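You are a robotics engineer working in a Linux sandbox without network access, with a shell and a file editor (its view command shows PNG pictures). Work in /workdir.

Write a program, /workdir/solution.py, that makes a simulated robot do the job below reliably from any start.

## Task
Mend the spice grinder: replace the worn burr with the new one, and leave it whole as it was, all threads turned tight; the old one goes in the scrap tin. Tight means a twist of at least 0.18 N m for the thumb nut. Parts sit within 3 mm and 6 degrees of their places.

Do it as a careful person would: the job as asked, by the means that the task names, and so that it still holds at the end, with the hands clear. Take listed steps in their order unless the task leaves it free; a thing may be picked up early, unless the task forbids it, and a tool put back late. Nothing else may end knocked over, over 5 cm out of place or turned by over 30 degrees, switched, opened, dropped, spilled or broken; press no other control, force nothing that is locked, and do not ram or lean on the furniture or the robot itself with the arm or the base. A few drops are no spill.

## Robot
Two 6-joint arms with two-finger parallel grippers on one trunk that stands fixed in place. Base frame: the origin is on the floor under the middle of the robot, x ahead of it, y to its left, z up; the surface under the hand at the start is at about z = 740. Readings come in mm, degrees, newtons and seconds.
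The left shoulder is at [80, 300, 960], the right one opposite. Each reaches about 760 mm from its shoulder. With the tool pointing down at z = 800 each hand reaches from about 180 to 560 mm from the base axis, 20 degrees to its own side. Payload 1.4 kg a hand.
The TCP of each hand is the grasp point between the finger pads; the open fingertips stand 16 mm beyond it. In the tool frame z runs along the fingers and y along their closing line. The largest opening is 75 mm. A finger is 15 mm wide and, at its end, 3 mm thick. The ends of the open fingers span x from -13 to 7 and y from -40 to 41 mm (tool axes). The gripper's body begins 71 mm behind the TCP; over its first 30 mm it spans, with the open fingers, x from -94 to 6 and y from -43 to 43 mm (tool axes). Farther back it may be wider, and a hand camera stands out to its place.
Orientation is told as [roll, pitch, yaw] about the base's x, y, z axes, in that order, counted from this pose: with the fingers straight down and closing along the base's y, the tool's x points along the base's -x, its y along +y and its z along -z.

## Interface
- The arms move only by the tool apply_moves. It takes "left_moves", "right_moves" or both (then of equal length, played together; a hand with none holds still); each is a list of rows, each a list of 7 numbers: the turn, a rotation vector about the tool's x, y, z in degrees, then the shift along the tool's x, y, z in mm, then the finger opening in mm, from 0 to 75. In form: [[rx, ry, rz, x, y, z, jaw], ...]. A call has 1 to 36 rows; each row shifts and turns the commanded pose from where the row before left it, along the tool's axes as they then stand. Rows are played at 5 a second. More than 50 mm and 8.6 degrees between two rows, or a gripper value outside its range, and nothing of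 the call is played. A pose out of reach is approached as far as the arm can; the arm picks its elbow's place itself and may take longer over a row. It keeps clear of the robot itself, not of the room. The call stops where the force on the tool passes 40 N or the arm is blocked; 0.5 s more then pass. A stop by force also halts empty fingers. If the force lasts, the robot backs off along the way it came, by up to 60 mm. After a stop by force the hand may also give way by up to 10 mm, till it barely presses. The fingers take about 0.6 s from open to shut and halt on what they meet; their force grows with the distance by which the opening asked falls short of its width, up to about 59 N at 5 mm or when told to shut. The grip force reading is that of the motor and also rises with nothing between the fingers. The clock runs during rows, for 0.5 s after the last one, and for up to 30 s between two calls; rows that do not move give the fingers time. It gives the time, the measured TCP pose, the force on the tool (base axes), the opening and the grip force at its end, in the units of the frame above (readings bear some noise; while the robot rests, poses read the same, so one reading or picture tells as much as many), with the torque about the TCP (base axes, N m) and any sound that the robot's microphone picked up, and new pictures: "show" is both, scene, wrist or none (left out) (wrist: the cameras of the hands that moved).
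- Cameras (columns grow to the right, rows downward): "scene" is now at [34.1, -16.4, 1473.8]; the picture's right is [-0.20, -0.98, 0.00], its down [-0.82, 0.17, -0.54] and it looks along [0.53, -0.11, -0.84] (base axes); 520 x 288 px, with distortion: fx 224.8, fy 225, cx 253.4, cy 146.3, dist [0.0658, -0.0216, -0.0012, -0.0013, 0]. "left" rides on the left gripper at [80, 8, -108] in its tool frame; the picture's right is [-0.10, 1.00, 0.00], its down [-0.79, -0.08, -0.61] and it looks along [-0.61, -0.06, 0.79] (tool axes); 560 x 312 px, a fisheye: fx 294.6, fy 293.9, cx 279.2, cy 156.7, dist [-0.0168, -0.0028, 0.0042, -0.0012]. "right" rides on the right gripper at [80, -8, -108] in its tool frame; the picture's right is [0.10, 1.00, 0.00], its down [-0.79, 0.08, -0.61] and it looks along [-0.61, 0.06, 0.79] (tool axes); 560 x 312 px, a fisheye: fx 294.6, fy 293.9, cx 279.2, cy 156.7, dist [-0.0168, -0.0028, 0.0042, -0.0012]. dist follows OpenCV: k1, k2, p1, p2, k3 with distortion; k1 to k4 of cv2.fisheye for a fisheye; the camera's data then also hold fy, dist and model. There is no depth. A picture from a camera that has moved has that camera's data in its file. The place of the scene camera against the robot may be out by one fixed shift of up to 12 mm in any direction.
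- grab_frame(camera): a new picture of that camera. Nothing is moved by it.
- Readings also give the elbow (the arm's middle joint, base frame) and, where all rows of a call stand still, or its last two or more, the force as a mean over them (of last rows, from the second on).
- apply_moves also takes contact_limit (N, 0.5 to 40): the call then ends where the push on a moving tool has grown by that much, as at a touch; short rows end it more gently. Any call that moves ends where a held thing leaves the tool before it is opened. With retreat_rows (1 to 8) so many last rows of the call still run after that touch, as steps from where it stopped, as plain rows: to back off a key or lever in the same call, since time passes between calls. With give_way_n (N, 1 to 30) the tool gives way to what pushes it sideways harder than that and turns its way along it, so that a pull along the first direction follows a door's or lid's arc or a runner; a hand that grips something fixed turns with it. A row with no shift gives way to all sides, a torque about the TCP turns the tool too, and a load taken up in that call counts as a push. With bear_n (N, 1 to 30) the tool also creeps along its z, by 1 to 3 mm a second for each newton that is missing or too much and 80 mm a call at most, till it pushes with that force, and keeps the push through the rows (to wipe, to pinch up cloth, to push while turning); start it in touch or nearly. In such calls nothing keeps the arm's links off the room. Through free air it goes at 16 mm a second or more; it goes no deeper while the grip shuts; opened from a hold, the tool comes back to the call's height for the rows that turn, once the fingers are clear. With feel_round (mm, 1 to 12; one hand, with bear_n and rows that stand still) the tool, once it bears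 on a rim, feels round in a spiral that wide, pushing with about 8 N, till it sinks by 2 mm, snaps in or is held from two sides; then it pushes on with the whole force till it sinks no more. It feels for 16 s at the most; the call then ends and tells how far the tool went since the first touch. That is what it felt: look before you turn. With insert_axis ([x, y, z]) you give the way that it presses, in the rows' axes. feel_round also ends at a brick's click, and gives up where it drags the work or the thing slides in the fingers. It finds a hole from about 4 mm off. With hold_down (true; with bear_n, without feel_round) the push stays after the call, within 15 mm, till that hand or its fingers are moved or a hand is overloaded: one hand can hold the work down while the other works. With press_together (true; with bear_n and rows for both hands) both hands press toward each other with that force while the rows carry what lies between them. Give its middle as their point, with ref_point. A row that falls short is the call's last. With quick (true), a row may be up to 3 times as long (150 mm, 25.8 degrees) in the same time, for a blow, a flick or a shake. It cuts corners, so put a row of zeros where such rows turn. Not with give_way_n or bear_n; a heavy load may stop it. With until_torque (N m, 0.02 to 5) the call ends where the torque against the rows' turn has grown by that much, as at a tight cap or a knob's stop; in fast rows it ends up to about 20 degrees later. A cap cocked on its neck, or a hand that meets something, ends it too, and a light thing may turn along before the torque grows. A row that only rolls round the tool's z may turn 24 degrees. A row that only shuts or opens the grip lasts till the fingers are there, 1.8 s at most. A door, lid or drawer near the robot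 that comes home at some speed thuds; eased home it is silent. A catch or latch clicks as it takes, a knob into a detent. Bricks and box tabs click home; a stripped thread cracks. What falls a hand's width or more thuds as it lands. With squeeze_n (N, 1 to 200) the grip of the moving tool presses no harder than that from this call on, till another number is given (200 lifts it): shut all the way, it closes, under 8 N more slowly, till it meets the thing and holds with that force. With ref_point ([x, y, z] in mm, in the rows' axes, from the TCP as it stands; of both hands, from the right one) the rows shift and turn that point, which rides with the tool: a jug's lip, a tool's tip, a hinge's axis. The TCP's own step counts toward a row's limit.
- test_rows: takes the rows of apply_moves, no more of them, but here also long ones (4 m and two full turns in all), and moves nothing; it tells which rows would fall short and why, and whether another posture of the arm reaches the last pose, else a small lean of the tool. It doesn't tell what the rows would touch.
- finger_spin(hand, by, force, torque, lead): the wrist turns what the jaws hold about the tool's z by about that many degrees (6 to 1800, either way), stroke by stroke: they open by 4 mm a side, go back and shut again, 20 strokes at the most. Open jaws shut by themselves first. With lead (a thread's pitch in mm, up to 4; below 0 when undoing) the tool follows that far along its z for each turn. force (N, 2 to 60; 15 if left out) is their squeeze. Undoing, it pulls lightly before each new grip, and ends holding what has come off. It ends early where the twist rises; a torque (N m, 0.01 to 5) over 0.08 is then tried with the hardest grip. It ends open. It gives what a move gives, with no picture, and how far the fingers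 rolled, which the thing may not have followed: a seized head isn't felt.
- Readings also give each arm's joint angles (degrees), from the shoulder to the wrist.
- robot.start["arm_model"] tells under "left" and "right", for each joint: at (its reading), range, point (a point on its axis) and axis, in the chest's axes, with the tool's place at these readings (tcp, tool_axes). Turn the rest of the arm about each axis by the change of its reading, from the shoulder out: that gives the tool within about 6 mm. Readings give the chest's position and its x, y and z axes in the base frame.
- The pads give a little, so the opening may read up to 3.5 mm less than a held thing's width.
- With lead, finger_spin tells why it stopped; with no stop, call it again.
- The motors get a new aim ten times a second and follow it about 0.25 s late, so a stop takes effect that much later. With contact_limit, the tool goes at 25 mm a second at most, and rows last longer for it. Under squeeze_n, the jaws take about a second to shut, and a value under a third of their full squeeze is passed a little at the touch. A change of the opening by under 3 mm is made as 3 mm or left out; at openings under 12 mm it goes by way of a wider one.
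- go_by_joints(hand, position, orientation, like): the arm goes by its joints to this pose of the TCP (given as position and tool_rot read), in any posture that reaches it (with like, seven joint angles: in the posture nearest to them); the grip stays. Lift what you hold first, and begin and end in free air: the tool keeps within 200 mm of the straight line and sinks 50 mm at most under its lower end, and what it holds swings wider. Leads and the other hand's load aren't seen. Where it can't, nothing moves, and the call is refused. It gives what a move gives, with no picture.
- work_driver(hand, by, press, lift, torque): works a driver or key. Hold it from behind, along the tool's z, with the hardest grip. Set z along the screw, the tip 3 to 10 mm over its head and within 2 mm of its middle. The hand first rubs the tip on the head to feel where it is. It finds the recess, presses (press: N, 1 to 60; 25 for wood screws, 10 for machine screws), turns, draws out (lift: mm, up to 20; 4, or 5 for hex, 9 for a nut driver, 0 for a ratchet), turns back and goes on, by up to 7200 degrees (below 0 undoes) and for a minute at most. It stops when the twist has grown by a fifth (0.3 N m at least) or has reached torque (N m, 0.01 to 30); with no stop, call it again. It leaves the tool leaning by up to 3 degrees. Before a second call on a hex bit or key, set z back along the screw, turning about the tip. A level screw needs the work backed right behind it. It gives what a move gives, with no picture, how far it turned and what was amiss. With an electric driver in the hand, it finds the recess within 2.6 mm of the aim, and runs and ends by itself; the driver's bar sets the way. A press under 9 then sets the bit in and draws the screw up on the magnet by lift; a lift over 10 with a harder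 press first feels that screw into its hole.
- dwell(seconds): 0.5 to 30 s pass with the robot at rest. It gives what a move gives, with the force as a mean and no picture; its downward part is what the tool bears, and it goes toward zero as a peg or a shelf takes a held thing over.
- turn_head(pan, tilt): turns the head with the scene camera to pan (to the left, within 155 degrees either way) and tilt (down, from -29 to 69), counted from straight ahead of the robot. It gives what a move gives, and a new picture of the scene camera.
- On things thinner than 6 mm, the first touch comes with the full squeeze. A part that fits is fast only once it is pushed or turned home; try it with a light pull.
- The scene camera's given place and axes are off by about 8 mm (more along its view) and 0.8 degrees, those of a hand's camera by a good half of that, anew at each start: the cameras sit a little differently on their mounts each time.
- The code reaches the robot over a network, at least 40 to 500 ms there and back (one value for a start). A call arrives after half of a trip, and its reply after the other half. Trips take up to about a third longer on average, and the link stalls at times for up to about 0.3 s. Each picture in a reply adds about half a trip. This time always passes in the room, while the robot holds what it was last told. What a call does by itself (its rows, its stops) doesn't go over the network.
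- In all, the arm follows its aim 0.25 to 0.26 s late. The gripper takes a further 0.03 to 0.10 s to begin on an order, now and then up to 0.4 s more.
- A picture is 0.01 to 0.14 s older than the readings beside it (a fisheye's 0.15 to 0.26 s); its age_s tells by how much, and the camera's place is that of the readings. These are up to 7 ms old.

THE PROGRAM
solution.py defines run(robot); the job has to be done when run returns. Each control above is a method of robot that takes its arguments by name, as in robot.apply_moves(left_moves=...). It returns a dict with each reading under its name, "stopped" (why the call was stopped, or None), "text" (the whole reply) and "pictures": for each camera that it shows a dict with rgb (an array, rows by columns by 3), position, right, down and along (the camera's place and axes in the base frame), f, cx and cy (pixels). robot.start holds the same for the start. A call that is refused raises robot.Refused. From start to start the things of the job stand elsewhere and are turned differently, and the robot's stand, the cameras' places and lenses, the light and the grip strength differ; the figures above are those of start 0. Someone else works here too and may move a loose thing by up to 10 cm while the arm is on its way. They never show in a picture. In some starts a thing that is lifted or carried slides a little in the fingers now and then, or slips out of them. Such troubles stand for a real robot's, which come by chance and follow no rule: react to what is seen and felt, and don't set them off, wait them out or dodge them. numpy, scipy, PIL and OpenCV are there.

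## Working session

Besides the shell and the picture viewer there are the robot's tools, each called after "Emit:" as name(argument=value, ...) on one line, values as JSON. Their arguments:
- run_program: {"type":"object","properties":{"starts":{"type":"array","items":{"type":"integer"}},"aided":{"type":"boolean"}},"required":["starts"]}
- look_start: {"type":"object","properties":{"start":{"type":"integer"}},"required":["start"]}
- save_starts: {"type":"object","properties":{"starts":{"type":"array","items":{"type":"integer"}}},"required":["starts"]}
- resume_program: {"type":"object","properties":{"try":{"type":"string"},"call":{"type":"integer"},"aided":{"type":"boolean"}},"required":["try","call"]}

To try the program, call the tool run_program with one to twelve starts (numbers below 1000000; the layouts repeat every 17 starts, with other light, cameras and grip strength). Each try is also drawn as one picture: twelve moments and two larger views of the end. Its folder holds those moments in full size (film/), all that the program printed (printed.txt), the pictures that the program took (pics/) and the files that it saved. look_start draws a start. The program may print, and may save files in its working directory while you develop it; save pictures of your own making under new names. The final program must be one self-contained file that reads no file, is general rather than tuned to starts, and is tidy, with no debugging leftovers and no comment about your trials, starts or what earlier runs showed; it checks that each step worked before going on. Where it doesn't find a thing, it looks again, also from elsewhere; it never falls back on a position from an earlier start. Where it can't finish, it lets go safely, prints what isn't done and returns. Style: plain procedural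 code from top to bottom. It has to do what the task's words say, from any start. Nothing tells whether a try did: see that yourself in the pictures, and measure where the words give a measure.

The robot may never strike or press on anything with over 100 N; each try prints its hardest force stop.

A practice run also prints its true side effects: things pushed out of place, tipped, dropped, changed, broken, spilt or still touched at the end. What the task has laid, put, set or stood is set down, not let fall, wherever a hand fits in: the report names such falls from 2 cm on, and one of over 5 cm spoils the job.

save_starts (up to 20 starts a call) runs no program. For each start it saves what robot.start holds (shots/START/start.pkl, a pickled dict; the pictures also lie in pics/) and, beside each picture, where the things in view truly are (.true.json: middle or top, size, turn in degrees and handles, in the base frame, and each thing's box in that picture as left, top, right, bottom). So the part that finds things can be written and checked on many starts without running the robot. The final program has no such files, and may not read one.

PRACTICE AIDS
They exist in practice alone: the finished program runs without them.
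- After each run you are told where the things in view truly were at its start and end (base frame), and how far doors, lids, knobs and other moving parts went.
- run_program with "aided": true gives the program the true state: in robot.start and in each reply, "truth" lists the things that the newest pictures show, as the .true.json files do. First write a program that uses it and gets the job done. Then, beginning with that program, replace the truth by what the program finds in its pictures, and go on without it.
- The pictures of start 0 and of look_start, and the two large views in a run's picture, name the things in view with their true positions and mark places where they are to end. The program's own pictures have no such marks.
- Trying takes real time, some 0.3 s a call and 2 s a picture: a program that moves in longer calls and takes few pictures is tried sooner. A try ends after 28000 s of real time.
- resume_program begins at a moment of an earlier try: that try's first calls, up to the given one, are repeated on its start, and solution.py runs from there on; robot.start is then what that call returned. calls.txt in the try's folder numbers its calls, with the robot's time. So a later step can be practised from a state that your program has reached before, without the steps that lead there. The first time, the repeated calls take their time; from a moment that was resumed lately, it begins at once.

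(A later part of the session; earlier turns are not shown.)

Emit:
run_program(starts=[0,2,4,5,8,9,10,14], aided=true)

```text
start 0: the program ran to its end; ended at 1031 s after 628 calls; force stops 0; side effects: none; picture: runs/013_start0/film.png
truly, at the start (base frame, mm): spice grinder base middle [418.0, -255.0, 828.0], turned -116.0 degrees; new burr middle [411.0, -535.0, 762.0], turned -35.0 degrees; grinding ring middle [424.0, -258.0, 827.0], turned -116.0 degrees; brass hopper middle [424.0, -258.0, 855.0], turned -116.0 degrees; grinder crank middle [408.0, -289.0, 910.0], turned -116.0 degrees; thumb nut middle [424.0, -258.0, 914.0], turned -116.0 degrees; worn burr middle [424.0, -258.0, 824.0], turned -116.0 degrees; scrap tin top [545.0, 88.0, 744.0], turned -108.0 degrees; spares board middle [454.0, -485.0, 745.0], turned -86.0 degrees; scrap tin middle [545.0, 88.0, 754.0], turned -108.0 degrees; spice grinder leaflet middle [708.0, -267.0, 873.0], turned -91.0 degrees
truly, at the end (base frame, mm): spice grinder base middle [418.0, -255.0, 828.0], turned -116.0 degrees; new burr middle [423.0, -259.0, 824.0], turned 6.0 degrees; grinding ring middle [424.0, -258.0, 827.0], turned -117.0 degrees; brass hopper middle [424.0, -258.0, 855.0], turned -116.0 degrees; grinder crank middle [406.0, -287.0, 910.0], turned -121.0 degrees; thumb nut middle [424.0, -258.0, 914.0], turned 25.0 degrees; worn burr middle [547.0, 81.0, 756.0], turned -85.0 degrees; scrap tin top [545.0, 88.0, 744.0], turned -108.0 degrees; scrap tin middle [545.0, 88.0, 754.0], turned -108.0 degrees; spice grinder leaflet middle [708.0, -267.0, 873.0], turned -91.0 degrees; spares board middle [454.0, -485.0, 745.0], turned -86.0 degrees

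start 2: the program crashed; ended at 425 s after 227 calls; force stops 0; side effects: sm body is still touched; picture: runs/013_start2/film.png
truly, at the start (base frame, mm): spice grinder base middle [537.0, -260.0, 828.0], turned -121.0 degrees; new burr middle [534.0, -492.0, 762.0], turned 124.0 degrees; brass hopper middle [542.0, -263.0, 855.0], turned -121.0 degrees; grinder crank middle [524.0, -292.0, 910.0], turned -121.0 degrees; thumb nut middle [542.0, -263.0, 914.0], turned -121.0 degrees; scrap tin top [569.0, 90.0, 744.0], turned -85.0 degrees; scrap tin middle [569.0, 90.0, 754.0], turned -85.0 degrees; spares board middle [521.0, -528.0, 745.0], turned -55.0 degrees
truly, at the end (base frame, mm): spice grinder base middle [537.0, -260.0, 828.0], turned -121.0 degrees; new burr middle [534.0, -492.0, 762.0], turned 124.0 degrees; grinding ring middle [541.0, -263.0, 827.0], turned -121.0 degrees; brass hopper middle [441.0, -27.0, 777.0], turned -89.0 degrees; grinder crank middle [428.0, -438.0, 758.0], turned -106.0 degrees; thumb nut middle [454.0, -125.0, 749.0], turned 19.0 degrees; scrap tin top [569.0, 90.0, 744.0], turned -85.0 degrees; spares board middle [521.0, -528.0, 745.0], turned -55.0 degrees; scrap tin middle [569.0, 90.0, 754.0], turned -85.0 degrees; spice grinder leaflet middle [812.0, -100.0, 873.0], turned -84.0 degrees
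Traceback (most recent call last):
  File "/workdir/dev/job.py", line 326, in run
    lift_off(arm, bench, name)
    ~~~~~~~~^^^^^^^^^^^^^^^^^^
  File "/workdir/dev/job.py", line 132, in lift_off
    close_on(arm, name, place)
    ~~~~~~~~^^^^^^^^^^^^^^^^^^
  File "/workdir/dev/job.py", line 39, in close_on
    raise Trouble("the fingers missed the %s" % name)
arm.Trouble: the fingers missed the ring

start 4: the program crashed; ended at 745 s after 461 calls; force stops 0; side effects: none; picture: runs/013_start4/film.png
truly, at the start (base frame, mm): spice grinder base middle [490.0, -269.0, 828.0], turned -91.0 degrees; new burr middle [438.0, -514.0, 762.0], turned -134.0 degrees; grinding ring middle [496.0, -269.0, 827.0], turned -91.0 degrees; brass hopper middle [496.0, -269.0, 855.0], turned -91.0 degrees; grinder crank middle [496.0, -303.0, 910.0], turned -91.0 degrees; thumb nut middle [496.0, -269.0, 914.0], turned -91.0 degrees; scrap tin top [575.0, 97.0, 744.0], turned -120.0 degrees; scrap tin middle [575.0, 97.0, 754.0], turned -120.0 degrees; spares board middle [478.0, -481.0, 745.0], turned -85.0 degrees
truly, at the end (base frame, mm): spice grinder base middle [490.0, -269.0, 828.0], turned -91.0 degrees; new burr middle [495.0, -270.0, 824.0], turned -101.0 degrees; grinding ring middle [495.0, -269.0, 827.0], turned -90.0 degrees; brass hopper middle [496.0, -268.0, 855.0], turned -90.0 degrees; grinder crank middle [497.0, -306.0, 903.0], turned -94.0 degrees; thumb nut middle [486.0, -110.0, 749.0], turned -51.0 degrees; worn burr middle [578.0, 94.0, 756.0], turned -57.0 degrees; scrap tin top [575.0, 97.0, 744.0], turned -120.0 degrees; spice grinder leaflet middle [746.0, -204.0, 873.0], turned -91.0 degrees; spares board middle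 [478.0, -481.0, 745.0], turned -85.0 degrees; scrap tin middle [575.0, 97.0, 754.0], turned -120.0 degrees
Traceback (most recent call last):
  File "/workdir/dev/job.py", line 343, in run
    put_on(arm, bench)
    ~~~~~~^^^^^^^^^^^^
  File "/workdir/dev/job.py", line 273, in put_on
    see_grinder(arm, bench, look(arm))
    ~~~~~~~~~~~^^^^^^^^^^^^^^^^^^^^^^^
  File "/workdir/dev/see.py", line 172, in see_grinder
    raise Trouble("the grinder is not where it was")
arm.Trouble: the grinder is not where it was

start 5: the program crashed; ended at 462 s after 249 calls; force stops 0; side effects: none; picture: runs/013_start5/film.png
truly, at the start (base frame, mm): spice grinder base middle [474.0, -164.0, 828.0], turned -109.0 degrees; new burr middle [449.0, -442.0, 762.0], turned 66.0 degrees; grinding ring middle [480.0, -166.0, 827.0], turned -109.0 degrees; brass hopper middle [480.0, -166.0, 855.0], turned -109.0 degrees; grinder crank middle [468.0, -198.0, 910.0], turned -109.0 degrees; thumb nut middle [480.0, -166.0, 914.0], turned -109.0 degrees; scrap tin top [565.0, 187.0, 744.0], turned -110.0 degrees; spares board middle [467.0, -397.0, 745.0], turned -117.0 degrees; scrap tin middle [565.0, 187.0, 754.0], turned -110.0 degrees; spice grinder leaflet middle [726.0, -134.0, 873.0], turned -99.0 degrees
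truly, at the end (base frame, mm): spice grinder base middle [474.0, -164.0, 828.0], turned -109.0 degrees; new burr middle [449.0, -442.0, 762.0], turned 66.0 degrees; grinding ring middle [459.0, -548.0, 755.0], turned -159.0 degrees; brass hopper middle [387.0, -277.0, 777.0], turned -123.0 degrees; grinder crank middle [356.0, -522.0, 758.0], turned -121.0 degrees; thumb nut middle [375.0, -39.0, 749.0], turned -19.0 degrees; worn burr middle [563.0, 178.0, 756.0], turned -87.0 degrees; scrap tin top [565.0, 186.0, 744.0], turned -110.0 degrees; scrap tin middle [565.0, 186.0, 754.0], turned -110.0 degrees; spice grinder leaflet middle [726.0, -134.0, 873.0], turned -99.0 degrees
Traceback (most recent call last):
  File "/workdir/dev/job.py", line 336, in run
    travel(arm, bench, goal)
    ~~~~~~^^^^^^^^^^^^^^^^^^
  File "/workdir/dev/see.py", line 80, in travel
    raise Trouble("there is no clear way for the hand")
arm.Trouble: there is no clear way for the hand

start 8: the program crashed; ended at 537 s after 276 calls; force stops 0; side effects: none; picture: runs/013_start8/film.png
truly, at the start (base frame, mm): spice grinder base middle [477.0, -206.0, 828.0], turned -125.0 degrees; new burr middle [600.0, -541.0, 762.0], turned 40.0 degrees; grinding ring middle [483.0, -210.0, 827.0], turned -125.0 degrees; brass hopper middle [483.0, -210.0, 855.0], turned -125.0 degrees; grinder crank middle [463.0, -238.0, 910.0], turned -125.0 degrees; thumb nut middle [483.0, -210.0, 914.0], turned -125.0 degrees; scrap tin top [636.0, 61.0, 744.0], turned -97.0 degrees; spares board middle [550.0, -510.0, 745.0], turned -90.0 degrees; scrap tin middle [636.0, 61.0, 754.0], turned -97.0 degrees
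truly, at the end (base frame, mm): spice grinder base middle [477.0, -206.0, 828.0], turned -125.0 degrees; new burr middle [643.0, -589.0, 754.0], turned -4.0 degrees; grinding ring middle [482.0, -388.0, 755.0], turned -150.0 degrees; brass hopper middle [423.0, -4.0, 777.0], turned -98.0 degrees; grinder crank middle [381.0, -381.0, 758.0], turned -98.0 degrees; thumb nut middle [392.0, -98.0, 749.0], turned -166.0 degrees; worn burr middle [629.0, 53.0, 756.0], turned -102.0 degrees; scrap tin top [636.0, 61.0, 744.0], turned -97.0 degrees; spares board middle [550.0, -510.0, 745.0], turned -90.0 degrees; scrap tin middle [636.0, 61.0, 754.0], turned -97.0 degrees
Traceback (most recent call last):
  File "/workdir/dev/job.py", line 342, in run
    pick_up(arm, bench, name)
    ~~~~~~~^^^^^^^^^^^^^^^^^^
  File "/workdir/dev/job.py", line 207, in pick_up
    check_held(arm)
    ~~~~~~~~~~^^^^^
  File "/workdir/dev/job.py", line 53, in check_held
    raise Trouble("the %s has left the fingers" % arm.held)
arm.Trouble: the new burr has left the fingers

start 9: the program crashed; ended at 464 s after 249 calls; force stops 0; side effects: none; picture: runs/013_start9/film.png
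truly, at the start (base frame, mm): spice grinder base middle [478.0, -159.0, 828.0], turned -73.0 degrees; new burr middle [424.0, -426.0, 762.0], turned 46.0 degrees; grinding ring middle [484.0, -157.0, 827.0], turned -73.0 degrees; brass hopper middle [484.0, -157.0, 855.0], turned -73.0 degrees; grinder crank middle [494.0, -190.0, 910.0], turned -73.0 degrees; thumb nut middle [484.0, -157.0, 914.0], turned -73.0 degrees; scrap tin top [531.0, 204.0, 744.0], turned -83.0 degrees; spares board middle [471.0, -379.0, 745.0], turned -82.0 degrees; scrap tin middle [531.0, 204.0, 754.0], turned -83.0 degrees
truly, at the end (base frame, mm): spice grinder base middle [478.0, -159.0, 828.0], turned -73.0 degrees; new burr middle [424.0, -426.0, 762.0], turned 46.0 degrees; grinding ring middle [389.0, -255.0, 755.0], turned -84.0 degrees; brass hopper middle [470.0, -520.0, 777.0], turned -119.0 degrees; grinder crank middle [355.0, -524.0, 758.0], turned -122.0 degrees; thumb nut middle [410.0, -12.0, 749.0], turned 169.0 degrees; worn burr middle [530.0, 188.0, 756.0], turned -46.0 degrees; scrap tin top [531.0, 204.0, 744.0], turned -83.0 degrees; scrap tin middle [531.0, 204.0, 754.0], turned -83.0 degrees; spice grinder leaflet middle [748.0, -14.0, 873.0], turned -86.0 degrees
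Traceback (most recent call last):
  File "/workdir/dev/job.py", line 336, in run
    travel(arm, bench, goal)
    ~~~~~~^^^^^^^^^^^^^^^^^^
  File "/workdir/dev/see.py", line 80, in travel
    raise Trouble("there is no clear way for the hand")
arm.Trouble: there is no clear way for the hand

start 10: the program ran to its end; ended at 1291 s after 713 calls; force stops 0; side effects: none; picture: runs/013_start10/film.png
truly, at the start (base frame, mm): spice grinder base middle [434.0, -206.0, 828.0], turned -142.0 degrees; new burr middle [550.0, -437.0, 762.0], turned 15.0 degrees; grinding ring middle [438.0, -210.0, 827.0], turned -142.0 degrees; brass hopper middle [438.0, -210.0, 855.0], turned -142.0 degrees; grinder crank middle [411.0, -232.0, 910.0], turned -142.0 degrees; thumb nut middle [438.0, -210.0, 914.0], turned -142.0 degrees; worn burr middle [438.0, -210.0, 824.0], turned -142.0 degrees; scrap tin top [576.0, 85.0, 744.0], turned -97.0 degrees; spares board middle [506.0, -463.0, 745.0], turned -89.0 degrees; scrap tin middle [576.0, 85.0, 754.0], turned -97.0 degrees; spice grinder leaflet middle [791.0, -68.0, 873.0], turned -102.0 degrees
truly, at the end (base frame, mm): spice grinder base middle [434.0, -206.0, 828.0], turned -142.0 degrees; new burr middle [438.0, -210.0, 824.0], turned 46.0 degrees; grinding ring middle [437.0, -211.0, 827.0], turned -141.0 degrees; brass hopper middle [438.0, -211.0, 855.0], turned -144.0 degrees; grinder crank middle [409.0, -229.0, 910.0], turned -148.0 degrees; thumb nut middle [438.0, -210.0, 914.0], turned -133.0 degrees; worn burr middle [580.0, 83.0, 756.0], turned -114.0 degrees; scrap tin top [576.0, 85.0, 744.0], turned -97.0 degrees; scrap tin middle [576.0, 85.0, 754.0], turned -97.0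 degrees; spares board middle [506.0, -463.0, 745.0], turned -89.0 degrees; spice grinder leaflet middle [791.0, -68.0, 873.0], turned -102.0 degrees

start 14: the program crashed; ended at 352 s after 163 calls; force stops 0; side effects: none; picture: runs/013_start14/film.png
truly, at the start (base frame, mm): spice grinder base middle [494.0, -136.0, 828.0], turned -121.0 degrees; new burr middle [559.0, -442.0, 762.0], turned 9.0 degrees; grinding ring middle [499.0, -139.0, 827.0], turned -121.0 degrees; brass hopper middle [499.0, -139.0, 855.0], turned -121.0 degrees; grinder crank middle [482.0, -168.0, 910.0], turned -121.0 degrees; thumb nut middle [499.0, -139.0, 914.0], turned -121.0 degrees; scrap tin top [629.0, 153.0, 744.0], turned -106.0 degrees; spares board middle [575.0, -412.0, 745.0], turned -97.0 degrees; scrap tin middle [629.0, 153.0, 754.0], turned -106.0 degrees
truly, at the end (base frame, mm): spice grinder base middle [494.0, -136.0, 828.0], turned -121.0 degrees; new burr middle [559.0, -442.0, 762.0], turned 9.0 degrees; grinding ring middle [499.0, -139.0, 827.0], turned -121.0 degrees; brass hopper middle [499.0, -139.0, 855.0], turned -121.0 degrees; grinder crank middle [444.0, -268.0, 749.0], turned -33.0 degrees; thumb nut middle [405.0, -12.0, 749.0], turned -96.0 degrees; scrap tin top [629.0, 153.0, 744.0], turned -106.0 degrees; spares board middle [575.0, -412.0, 745.0], turned -97.0 degrees; scrap tin middle [629.0, 153.0, 754.0], turned -106.0 degrees
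Traceback (most recent call last):
  File "/workdir/dev/job.py", line 327, in run
    set_down(arm, bench)
    ~~~~~~~~^^^^^^^^^^^^
  File "/workdir/dev/job.py", line 179, in set_down
    check_held(arm)
    ~~~~~~~~~~^^^^^
  File "/workdir/dev/job.py", line 53, in check_held
    raise Trouble("the %s has left the fingers" % arm.held)
arm.Trouble: the crank has left the fingers
```

```bash
cd /workdir; wc -l dev/*.py; ls runs | tail -30
```

```text
  162 dev/arm.py
   45 dev/ba.py
   19 dev/crop.py
   73 dev/dbg.py
   18 dev/e1.py
   26 dev/e2.py
   13 dev/e3.py
    8 dev/e4.py
   23 dev/f1.py
   31 dev/f2.py
   19 dev/fing0.py
   62 dev/fing1.py
    9 dev/fing2.py
   50 dev/fing3.py
   14 dev/g1.py
   22 dev/g2.py
    7 dev/g3.py
    9 dev/g4.py
   18 dev/g5.py
  346 dev/job.py
   60 dev/lib0.py
   26 dev/lib1.py
   62 dev/mdl.py
   15 dev/mos.py
   91 dev/parts.py
   22 dev/r1.py
  184 dev/see.py
   11 dev/t1.py
   23 dev/t2.py
  288 dev/vis.py
   22 dev/x1.py
   23 dev/x2.py
   38 dev/x3.py
   23 dev/x4.py
   41 dev/x5.py
   32 dev/x6.py
 1935 total
002_start13
003_start13
004_start0
005_start0
005_start15
005_start7
005_start9
006_start0
007_start0
008_start0
009_start0
010_start0
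011_start0
012_start0
012_start17
012_start34
012_start51
013_start0
013_start10
013_start14
013_start2
013_start4
013_start5
013_start8
013_start9
```

```bash
cd /workdir/dev; cat vis.py arm.py
```

```text
import numpy as np
import cv2
from types import SimpleNamespace
from scipy.spatial import ConvexHull
from scipy.spatial.transform import Rotation


def frame(p=(0, 0, 0), R=np.eye(3)):
    T = np.eye(4)
    T[:3, :3], T[:3, 3] = R, p
    return T


def turn(axis, degrees):
    return Rotation.from_euler(axis, degrees, degrees=True).as_matrix()


def apply(T, points):
    return np.asarray(points, float) @ T[:3, :3].T + T[:3, 3]


def unit(v):
    v = np.asarray(v, float)
    return v / np.maximum(np.linalg.norm(v, axis=-1, keepdims=True), 1e-9)


inv = np.linalg.inv


def camera_pose(pic):
    axes = np.column_stack([pic["right"], pic["down"], pic["along"]])
    return frame(pic["position"], Rotation.from_matrix(axes).as_matrix())


def project(pic, X):
    """Pixels of points given in the camera's frame."""
    k = pic["dist"]
    x, y, z = X[..., 0], X[..., 1], X[..., 2]
    if pic["model"] == "fisheye":
        rho = np.maximum(np.hypot(x, y), 1e-9)
        t = np.arctan2(rho, z)
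        t2 = np.minimum(t * t, 2.0)
        s = t * (1 + t2 * (k[0] + t2 * (k[1] + t2 * (k[2] + t2 * k[3])))) / rho
        u, v = x * s, y * s
    else:
        x, y = x / np.maximum(z, 1e-3), y / np.maximum(z, 1e-3)
        r2 = np.minimum(x * x + y * y, 2.5)
        s = 1 + r2 * (k[0] + r2 * (k[1] + r2 * k[4]))
        u = x * s + 2 * k[2] * x * y + k[3] * (r2 + 2 * x * x)
        v = y * s + 2 * k[3] * x * y + k[2] * (r2 + 2 * y * y)
    return np.stack([pic["cx"] + pic["f"] * u, pic["cy"] + pic["fy"] * v], -1)


def rays(pic, pixels):
    """Unit directions, in the camera's frame, through pixels."""
    K = np.array([[pic["f"], 0, pic["cx"]], [0, pic["fy"], pic["cy"]], [0, 0, 1]])
    uv = np.asarray(pixels, float).reshape(-1, 1, 2)
    undo = cv2.fisheye.undistortPoints if pic["model"] == "fisheye" else cv2.undistortPoints
    xy = undo(uv, K, np.asarray(pic["dist"], float)).reshape(-1, 2)
    return unit(np.column_stack([xy, np.ones(len(xy))]))


def solid(points, colour, creases=True):
    """A convex piece: its bounding planes, and its edges with the two faces that meet there."""
    hull = ConvexHull(points)
    planes = hull.equations
    edges = [(np.delete(hull.simplices[i], k), i, j)
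             for i, row in enumerate(hull.neighbors) for k, j in enumerate(row)
             if i < j and planes[i, :3] @ planes[j, :3] < 0.99999]
    ends = hull.points[np.array([e[0] for e in edges])]
    first, second = planes[[e[1] for e in edges], :3], planes[[e[2] for e in edges], :3]
    middle = (hull.min_bound + hull.max_bound) / 2
    return dict(a=ends[:, 0], b=ends[:, 1], n1=first, n2=second, colour=colour,
                sharp=((first * second).sum(1) < 0.5) & creases,
                planes=np.unique(planes.round(5), axis=0), middle=middle,
                radius=np.linalg.norm(hull.points - middle, axis=1).max())


def lathe(profile, colour, at=(0, 0), creases=True, sides=40):
    t = np.arange(sides) * 2 * np.pi / sides
    points = [np.column_stack([at[0] + r * np.cos(t), at[1] + r * np.sin(t), np.full(sides, z)])
              for r, z in profile]
    return solid(np.vstack(points), colour, creases)


def block(low, high, colour, rounding=0.0, creases=True):
    points = []
    steps = np.radians([0, 30, 60, 90])
    octant = np.array([[np.cos(a) * np.cos(b), np.sin(a) * np.cos(b), np.sin(b)] for a in steps for b in steps])
    for side in np.ndindex(2, 2, 2):
        sign = 2 * np.array(side) - 1
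        points.append(np.where(side, high, low) + sign * rounding * (octant - 1))
    return solid(np.unique(np.vstack(points).round(4), axis=0), colour, creases)


def hidden(points, eye, solids):
    """Which points lie behind one of the solids as seen from the eye (all in the solids' frame)."""
    way = eye - points
    length = np.linalg.norm(way, axis=1)
    way = way / length[:, None]
    out = np.zeros(len(points), bool)
    for s in solids:
        near = np.flatnonzero(np.linalg.norm(np.cross(s["middle"] - points, way), axis=1) < s["radius"])
        normals, offsets = s["planes"][:, :3], s["planes"][:, 3] + 0.15
        slope = way[near] @ normals.T
        slope[np.abs(slope) < 1e-9] = 1e-9
        t = -(points[near] @ normals.T + offsets) / slope
        enter = np.maximum(np.where(slope < 0, t, -1e9).max(1), 0)
        leave = np.minimum(np.where(slope > 0, t, 1e9).min(1), length[near])
        out[near] |= enter < leave
    return out


def outline(solids, eye, spacing=0.012):
    """Points along the edges that can show from the eye: place, direction, outward normal, colour."""
    found = []
    for index, s in enumerate(solids):
        if s["colour"] is None:
            continue
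        front1, front2 = (((eye - s["a"]) * s[n]).sum(1) > 0 for n in ("n1", "n2"))
        rim = front1 != front2
        use = np.flatnonzero(rim | (front1 & front2 & s["sharp"]))
        a, d = s["a"][use], s["b"][use] - s["a"][use]
        angle = np.linalg.norm(np.cross(unit(a - eye), unit(a + d - eye)), axis=1)
        total = np.concatenate([[0], np.cumsum(angle)])
        marks = np.arange(spacing / 2, total[-1], spacing)
        k = np.searchsorted(total, marks) - 1
        place = a[k] + d[k] * ((marks - total[k]) / angle[k])[:, None]
        found.append(np.column_stack([place, unit(d[k]), unit(s["n1"] + s["n2"])[use][k],
                                      np.where(rim[use][k], s["colour"], 0), np.full(len(k), index)]))
    return np.vstack(found)


def sample(image, uv):
    shape = uv.shape[:-1]
    flat = uv.reshape(shape[0], -1, 2).astype(np.float32)
    return cv2.remap(image, flat[..., 0], flat[..., 1], cv2.INTER_CUBIC,
                     borderMode=cv2.BORDER_REPLICATE).reshape(*shape, -1)


GREEN, BRASS, STEEL, WHITE, DARK, RED, OTHER = range(1, 8)
TONES = np.array([[0.33, 0.33, 0.33], [1.0, -1.0, 0.0], [0.5, 0.5, -1.0]], np.float32)


def tones(pic, blur):
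    """The picture as brightness and two colour differences, smoothed."""
    if ("tones", blur) not in pic:
        planes = cv2.GaussianBlur(pic["rgb"].astype(np.float32), (0, 0), blur)
        pic["tones", blur] = planes @ TONES.T
    return pic["tones", blur]


def moved(T, step, pivot):
    """T after a shift (mm) and a turn (degrees) about the pivot, both in the outer frame's axes."""
    R = Rotation.from_rotvec(step[3:], degrees=True).as_matrix()
    return frame(pivot + step[:3] - R @ pivot, R) @ T


def visible(solids, T, view, spacing=0.012):
    """The outline of the solids at T that the view can see."""
    pic, C, others = view
    eye = apply(inv(T), C[:3, 3])
    marks = outline(solids, eye, spacing)
    X = apply(inv(C) @ T, marks[:, :3])
    uv = project(pic, X)
    height, width = pic["rgb"].shape[:2]
    marks = marks[(X[:, 2] > 5) & (uv > 3).all(1) & (uv < [width - 4, height - 4]).all(1)]
    marks = marks[~hidden(marks[:, :3], eye, solids)]
    for other, place in others:
        marks = marks[~hidden(apply(inv(place) @ T, marks[:, :3]), apply(inv(place), C[:3, 3]), other)]
    way = unit(marks[:, :3] - eye)
    aside = unit(np.cross(way, marks[:, 3:6]))
    aside *= np.sign((aside * marks[:, 6:9]).sum(1))[:, None]
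    beyond = eye + 3 * (marks[:, :3] + 0.8 * aside - eye)
    for colour in np.unique(marks[marks[:, 9] > 0, 9]):
        alike = np.flatnonzero(marks[:, 9] == colour)
        marks[alike[hidden(beyond[alike], eye, [s for s in solids if s["colour"] == colour])], 9] = 0
    return marks


def in_picture(marks, T, view):
    """Pixels of outline points, with their tangents and outward normals there."""
    pic, C = view[:2]
    M = inv(C) @ T
    uv = project(pic, apply(M, marks[:, :3]))
    along = unit(project(pic, apply(M, marks[:, :3] + 0.2 * marks[:, 3:6])) - uv)
    normal = along[:, ::-1] * [1, -1]
    outward = project(pic, apply(M, marks[:, :3] + 0.2 * marks[:, 6:9])) - uv
    return uv, along, normal * np.where((normal * outward).sum(1) < 0, -1, 1)[:, None]


def edge_strength(inner, outer, colour):
    """How much a step from the inner to the outer colour looks like the rim of a piece of that colour."""
    level = 0.5 * (inner[..., 0] + outer[..., 0]) + 30
    step = np.linalg.norm(outer - inner, axis=-1) / level
    return step ** 2 / (step ** 2 + 0.12 ** 2)


def edges_near(pic, uv, along, normal, colour, reach):
    """Along each normal: the offsets of the edges within reach, and how well each fits."""
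    s = np.arange(-reach - 2, reach + 2.01, 0.5)
    line = uv[:, None] + s[None, :, None] * normal[:, None]
    image = tones(pic, 0.6)
    profile = sum(sample(image, line + k * along[:, None]) for k in (-1.5, 0, 1.5)) / 3
    slope = np.linalg.norm(profile[:, 5:-1] - profile[:, 1:-5], axis=2)
    before, here, after = slope[:, :-2], slope[:, 1:-1], slope[:, 2:]
    peak = (here > before) & (here >= after)
    shift = 0.25 * (before - after) / np.minimum(before - 2 * here + after, -1e-6)
    strength = edge_strength(profile[:, 1:-7], profile[:, 7:-1], colour[:, None]) * peak
    return s[4:-4] + np.clip(shift, -0.3, 0.3), strength


def refine(solids, T0, spread, views, pivot=None, start=None, widths=(3, 2, 1.3, 0.8, 0.6)):
    """Fits the pose of the solids to the edges in the views, starting from a belief about it.

    spread is the covariance of that belief (mm and degrees about the pivot).
    Returns the pose, the share of the outline that lies on edges, and the covariance of the pose."""
    pivot = T0[:3, 3] if pivot is None else pivot
    x = np.zeros(6) if start is None else np.array(start, float)
    belief = inv(spread)
    info, share = belief, 0.0
    for width in widths:
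        T = moved(T0, x, pivot)
        seen = []
        for view in views:
            marks = visible(solids, T, view)
            if len(marks):
                uv, along, normal = in_picture(marks, T, view)
                seen.append((view, marks, uv, normal, *edges_near(view[0], uv, along, normal, marks[:, 9], 2.5 * width + 1)))
        if not seen:
            return T, 0.0, spread
        for _ in range(4):
            poses = [moved(T0, x + d, pivot) for d in np.vstack([np.zeros(6), 0.01 * np.eye(6)])]
            info, pull, hits, count = belief.copy(), -belief @ x, 0.0, 0
            for view, marks, uv, normal, offset, strength in seen:
                d = [((project(view[0], apply(inv(view[1]) @ P, marks[:, :3])) - uv) * normal).sum(1) for P in poses]
                J = (np.array(d[1:]) - d[0]).T / 0.01
                miss = offset - d[0][:, None]
                like = strength * np.exp(-0.5 * (miss / width) ** 2)
                total = like.sum(1)
                weight = total / (total + 0.15) * np.where(marks[:, 9] > 0, 1, 0.3) / (2 * width) ** 2
                info += J.T @ (J * weight[:, None])
                pull += J.T @ (weight * (like * miss).sum(1) / (total + 1e-9))
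                hits, count = hits + like.max(1)[marks[:, 9] > 0].sum(), count + (marks[:, 9] > 0).sum()
            x += np.linalg.solve(info, pull)
            share = hits / max(count, 1)
    return moved(T0, x, pivot), share, inv(info)


def search(solids, T0, spread, views, pivot=None, tries=4000, keep=4):
    """Like refine, for a vague belief: tries many poses and refines the best few."""
    pivot = T0[:3, 3] if pivot is None else pivot
    root = np.linalg.cholesky(spread)
    random = np.random.default_rng(0)
    seen = [(view, visible(solids, T0, view, 0.03)) for view in views]
    seen = [(view, marks[marks[:, 9] > 0]) for view, marks in seen if (marks[:, 9] > 0).any()]
    if not seen:
        return T0, 0.0, spread

    def scores(z, blur):
        x = z @ root.T
        R = Rotation.from_rotvec(x[:, 3:], degrees=True).as_matrix()
        total, count = 0, 0
        for view, marks in seen:
            pic, C = view[:2]
            points = (apply(T0, marks[:, :3]) - pivot) @ R.transpose(0, 2, 1) + (pivot + x[:, :3])[:, None]
            uv = project(pic, apply(inv(C), points))
            gap = 1.2 * blur * in_picture(marks, T0, view)[2]
            image = tones(pic, blur)
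            total = total + edge_strength(sample(image, uv - gap), sample(image, uv + gap), marks[:, 9]).sum(1)
            count += len(marks)
        return total / count - 0.002 * (z * z).sum(1)

    z = 1.2 * random.standard_normal((tries, 6))
    for blur, jitter in ((3.0, 0.3), (2.0, 0.15), (1.4, 0.07)):
        z = z[np.argsort(-scores(z, blur))[:tries // 100]]
        z = np.vstack([z, np.repeat(z, 40, axis=0) + jitter * random.standard_normal((40 * len(z), 6))])
    z = z[np.argsort(-scores(z, 1.0))]
    picked = [z[0]]
    for candidate in z[1:400]:
        if len(picked) < keep and min(np.linalg.norm(candidate - p) for p in picked) > 0.8:
            picked.append(candidate)
    fits = [refine(solids, T0, spread, views, pivot, root @ p) for p in picked]
    return max(fits, key=lambda fit: fit[1])


def doubt(shift, tilt):
    return np.diag(np.concatenate([np.broadcast_to(shift, 3), np.broadcast_to(tilt, 3)]).astype(float) ** 2)
from vis import *
import dbg
from dbg import log
from scipy.optimize import nnls

DOWN = np.diag([-1.0, 1.0, -1.0])
JOINT_RANGE = np.array([[-148, 173], [-88, 118], [22, 175], [-88, 88], [2, 178], [-118, 118]], float)
WRIST = np.array([-44.0, 0.0, -166.3])
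UPPER_ARM, FOREARM = np.array([0.0, 0.0, 264.0]), np.array([245.0, 0.0, 60.0])


class Trouble(Exception):
    """A step could not be done."""


def shoulder(hand):
    side = 1 if hand == "right" else -1
    return side, np.array([60.0, -300.0 * side, 960.0])


def forward(hand, q):
    """The tool's pose at these joint angles."""
    side, base = shoulder(hand)
    tilt = turn("y", q[1] + q[2] + q[3] - 180)
    wrist = tilt @ turn("x", -side * (q[4] - 90)) @ turn("z", -side * q[5])
    p = [20, 0, 0] + turn("y", q[1]) @ UPPER_ARM + turn("y", q[1] + q[2] - 90) @ FOREARM
    p += tilt @ [0, 0, -74] + wrist @ WRIST
    swing = turn("z", side * q[0])
    return frame(base + swing @ p, swing @ wrist @ DOWN)


def backward(hand, T):
    """The joint angles for a pose of the tool, or None if it is out of reach."""
    side, base = shoulder(hand)
    wrist = apply(T, WRIST) - base
    swing = np.degrees(np.arctan2(wrist[1], wrist[0]))
    tilt, lean, roll = Rotation.from_matrix(turn("z", -swing) @ T[:3, :3] @ DOWN).as_euler("YXZ", degrees=True)
    x, _, z = turn("z", -swing) @ wrist + turn("y", tilt) @ [0, 0, 74] - [20, 0, 0]
    upper, fore = np.linalg.norm(UPPER_ARM), np.linalg.norm(FOREARM)
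    cosine = (x * x + z * z - upper ** 2 - fore ** 2) / (2 * upper * fore)
    if abs(cosine) > 1:
        return None
    bend = np.arccos(cosine)
    lift = np.degrees(np.arctan2(x, z) - np.arctan2(fore * np.sin(bend), upper + fore * cosine))
    elbow = np.degrees(bend + np.arctan2(FOREARM[2], FOREARM[0]))
    return np.array([side * swing, lift, elbow, tilt + 180 - lift - elbow, 90 - side * lean, -side * roll])


def read_pose(reply, hand):
    R = Rotation.from_euler("xyz", reply[hand + "_tool_rot"], degrees=True).as_matrix()
    return frame(reply[hand + "_position"], R @ DOWN)


def new_arm(robot, hand):
    """What is known about the arm: its aim and readings, their errors, and what it holds."""
    aim = read_pose(robot.start, hand)
    return SimpleNamespace(robot=robot, hand=hand, reply=robot.start, aim=aim, q=backward(hand, aim),
                           jaw=75.0, width=robot.start[hand + "_grip_width"], held=None, grip=None,
                           side=np.ones(6), bias=np.zeros(6), offset=np.zeros(6), shift=np.zeros(3),
                           eye=inv(aim) @ camera_pose(robot.start["pictures"][hand]))


def tool_pose(arm, q=None):
    """Where the tool truly is at these readings."""
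    return frame(arm.shift) @ forward(arm.hand, (arm.q if q is None else q) + arm.offset)


def readings_for(arm, T):
    q = backward(arm.hand, frame(-arm.shift) @ T)
    return None if q is None else q - arm.offset


def reachable(arm, T, margin=5):
    """Whether the joints stay that many degrees inside their range, and the camera clear of the robot's stand."""
    q, eye = readings_for(arm, T), (T @ arm.eye)[:3, 3]
    if q is None or (eye[0] < 192 + 2 * margin and eye[2] < 940):
        return False
    return min((q - JOINT_RANGE[:, 0]).min(), (JOINT_RANGE[:, 1] - q).min()) > margin


def gap(A, B):
    """The shift and the turn, in the outer frame's axes, that lead from B to A."""
    turned = Rotation.from_matrix(A[:3, :3] @ B[:3, :3].T).as_rotvec(degrees=True)
    return np.concatenate([A[:3, 3] - B[:3, 3], turned])


def line(A, B, step, turn_step=6.5):
    """Poses along the straight way from A to B, without A."""
    way = gap(B, A)
    count = int(max(np.linalg.norm(way[:3]) / step, np.linalg.norm(way[3:]) / turn_step)) + 1
    return [moved(A, way * k / count, A[:3, 3]) for k in range(1, count + 1)]


def friction(q):
    """By how many degrees each joint trails its aim when it turns."""
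    return np.array([0.33, max(0.35, 0.65 + 0.95 * np.sin(np.radians(q[1]))), 0.87, 0.72, 0.65, 0.66])


def play(arm, aims, rest=0, **options):
    """Sends the tool's aim through these poses, one a row, and takes the readings."""
    rows = []
    for aim in aims:
        for T in line(arm.aim, aim, 48, 8.4):
            step = gap(inv(arm.aim) @ T, np.eye(4))
            rows.append([*map(float, step[3:]), *map(float, step[:3]), float(arm.jaw)])
            arm.aim = T
    rows += [[0, 0, 0, 0, 0, 0, float(arm.jaw)]] * rest
    for first in range(0, len(rows), 36):
        arm.reply = arm.robot.apply_moves(**{arm.hand + "_moves": rows[first:first + 36]}, **options)
        arm.q = backward(arm.hand, read_pose(arm.reply, arm.hand))
        arm.width = arm.reply[arm.hand + "_grip_width"]
        dbg.trace(arm, rows[first:first + 36], first + 36 >= len(rows), backward(arm.hand, arm.aim))
        if arm.reply["stopped"] or "out of reach" in arm.reply["text"]:
            log("STOPPED", arm.reply["stopped"], arm.reply["text"][-400:].replace("\n", " | "))
            arm.aim = read_pose(arm.reply, arm.hand)
            return False
    return True


def follow(arm, poses, rest=3, free=True, **options):
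    """Leads the tool through true poses, aiming each joint ahead by what its friction holds back.

    After a move through free air, what the joints still lag teaches the sag under the present load."""
    here, before = arm.q.copy(), arm.q
    lead = backward(arm.hand, arm.aim) - here
    run, aims = np.zeros(6), []
    for T in poses:
        if not reachable(arm, T, -2):
            raise Trouble("a place is out of the arm's reach")
        step = readings_for(arm, T) - here
        step[np.abs(step) < 0.06] = 0
        here += step
        arm.side = np.where(step == 0, arm.side, np.sign(step))
        run = np.where(step * run < 0, step, run + step)
        lead = np.where(step == 0, lead, arm.bias + arm.side * friction(here))
        aims.append(forward(arm.hand, here + lead))
    done = play(arm, aims, rest, **options)
    if done and free:
        late = np.clip(here - arm.q, -1.5, 1.5)
        sure = (run != 0) & ((np.abs(run) > 1) & (np.abs(arm.q - before) > 0.1) | (late * run < 0))
        arm.bias += sure * (late - np.clip(0.5 * late, -0.15, 0.15))
    return done


def settle(arm, T, tolerance):
    """Creeps up to a pose in free air, where it can without reversing a joint."""
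    weight, slack = np.array([1, 1, 1, 0.8, 0.8, 0.8]), np.zeros(6)
    for _ in range(7):
        here, before = tool_pose(arm), arm.q
        miss = weight * gap(T, here)
        if np.linalg.norm(miss[:3]) < tolerance and np.linalg.norm(miss[3:]) < 0.6:
            break
        J = np.array([weight * gap(tool_pose(arm, arm.q + d), here) for d in 0.1 * np.eye(6)]).T / 0.1
        onward, left = nnls(J * arm.side, miss)
        step = onward * arm.side if left < 0.8 * tolerance else readings_for(arm, T) - arm.q
        step[np.abs(step) < 0.02] = 0
        way = np.sign(step)
        slack = np.where(way == -arm.side, 1.7 * friction(arm.q), slack)
        arm.side = np.where(way == 0, arm.side, way)
        play(arm, [forward(arm.hand, backward(arm.hand, arm.aim) + step + way * slack)], 2)
        slack = np.where((way != 0) & (way * (arm.q - before) < 0.02), 0.15, 0)
    log("  settle", _, gap(tool_pose(arm), T))
```

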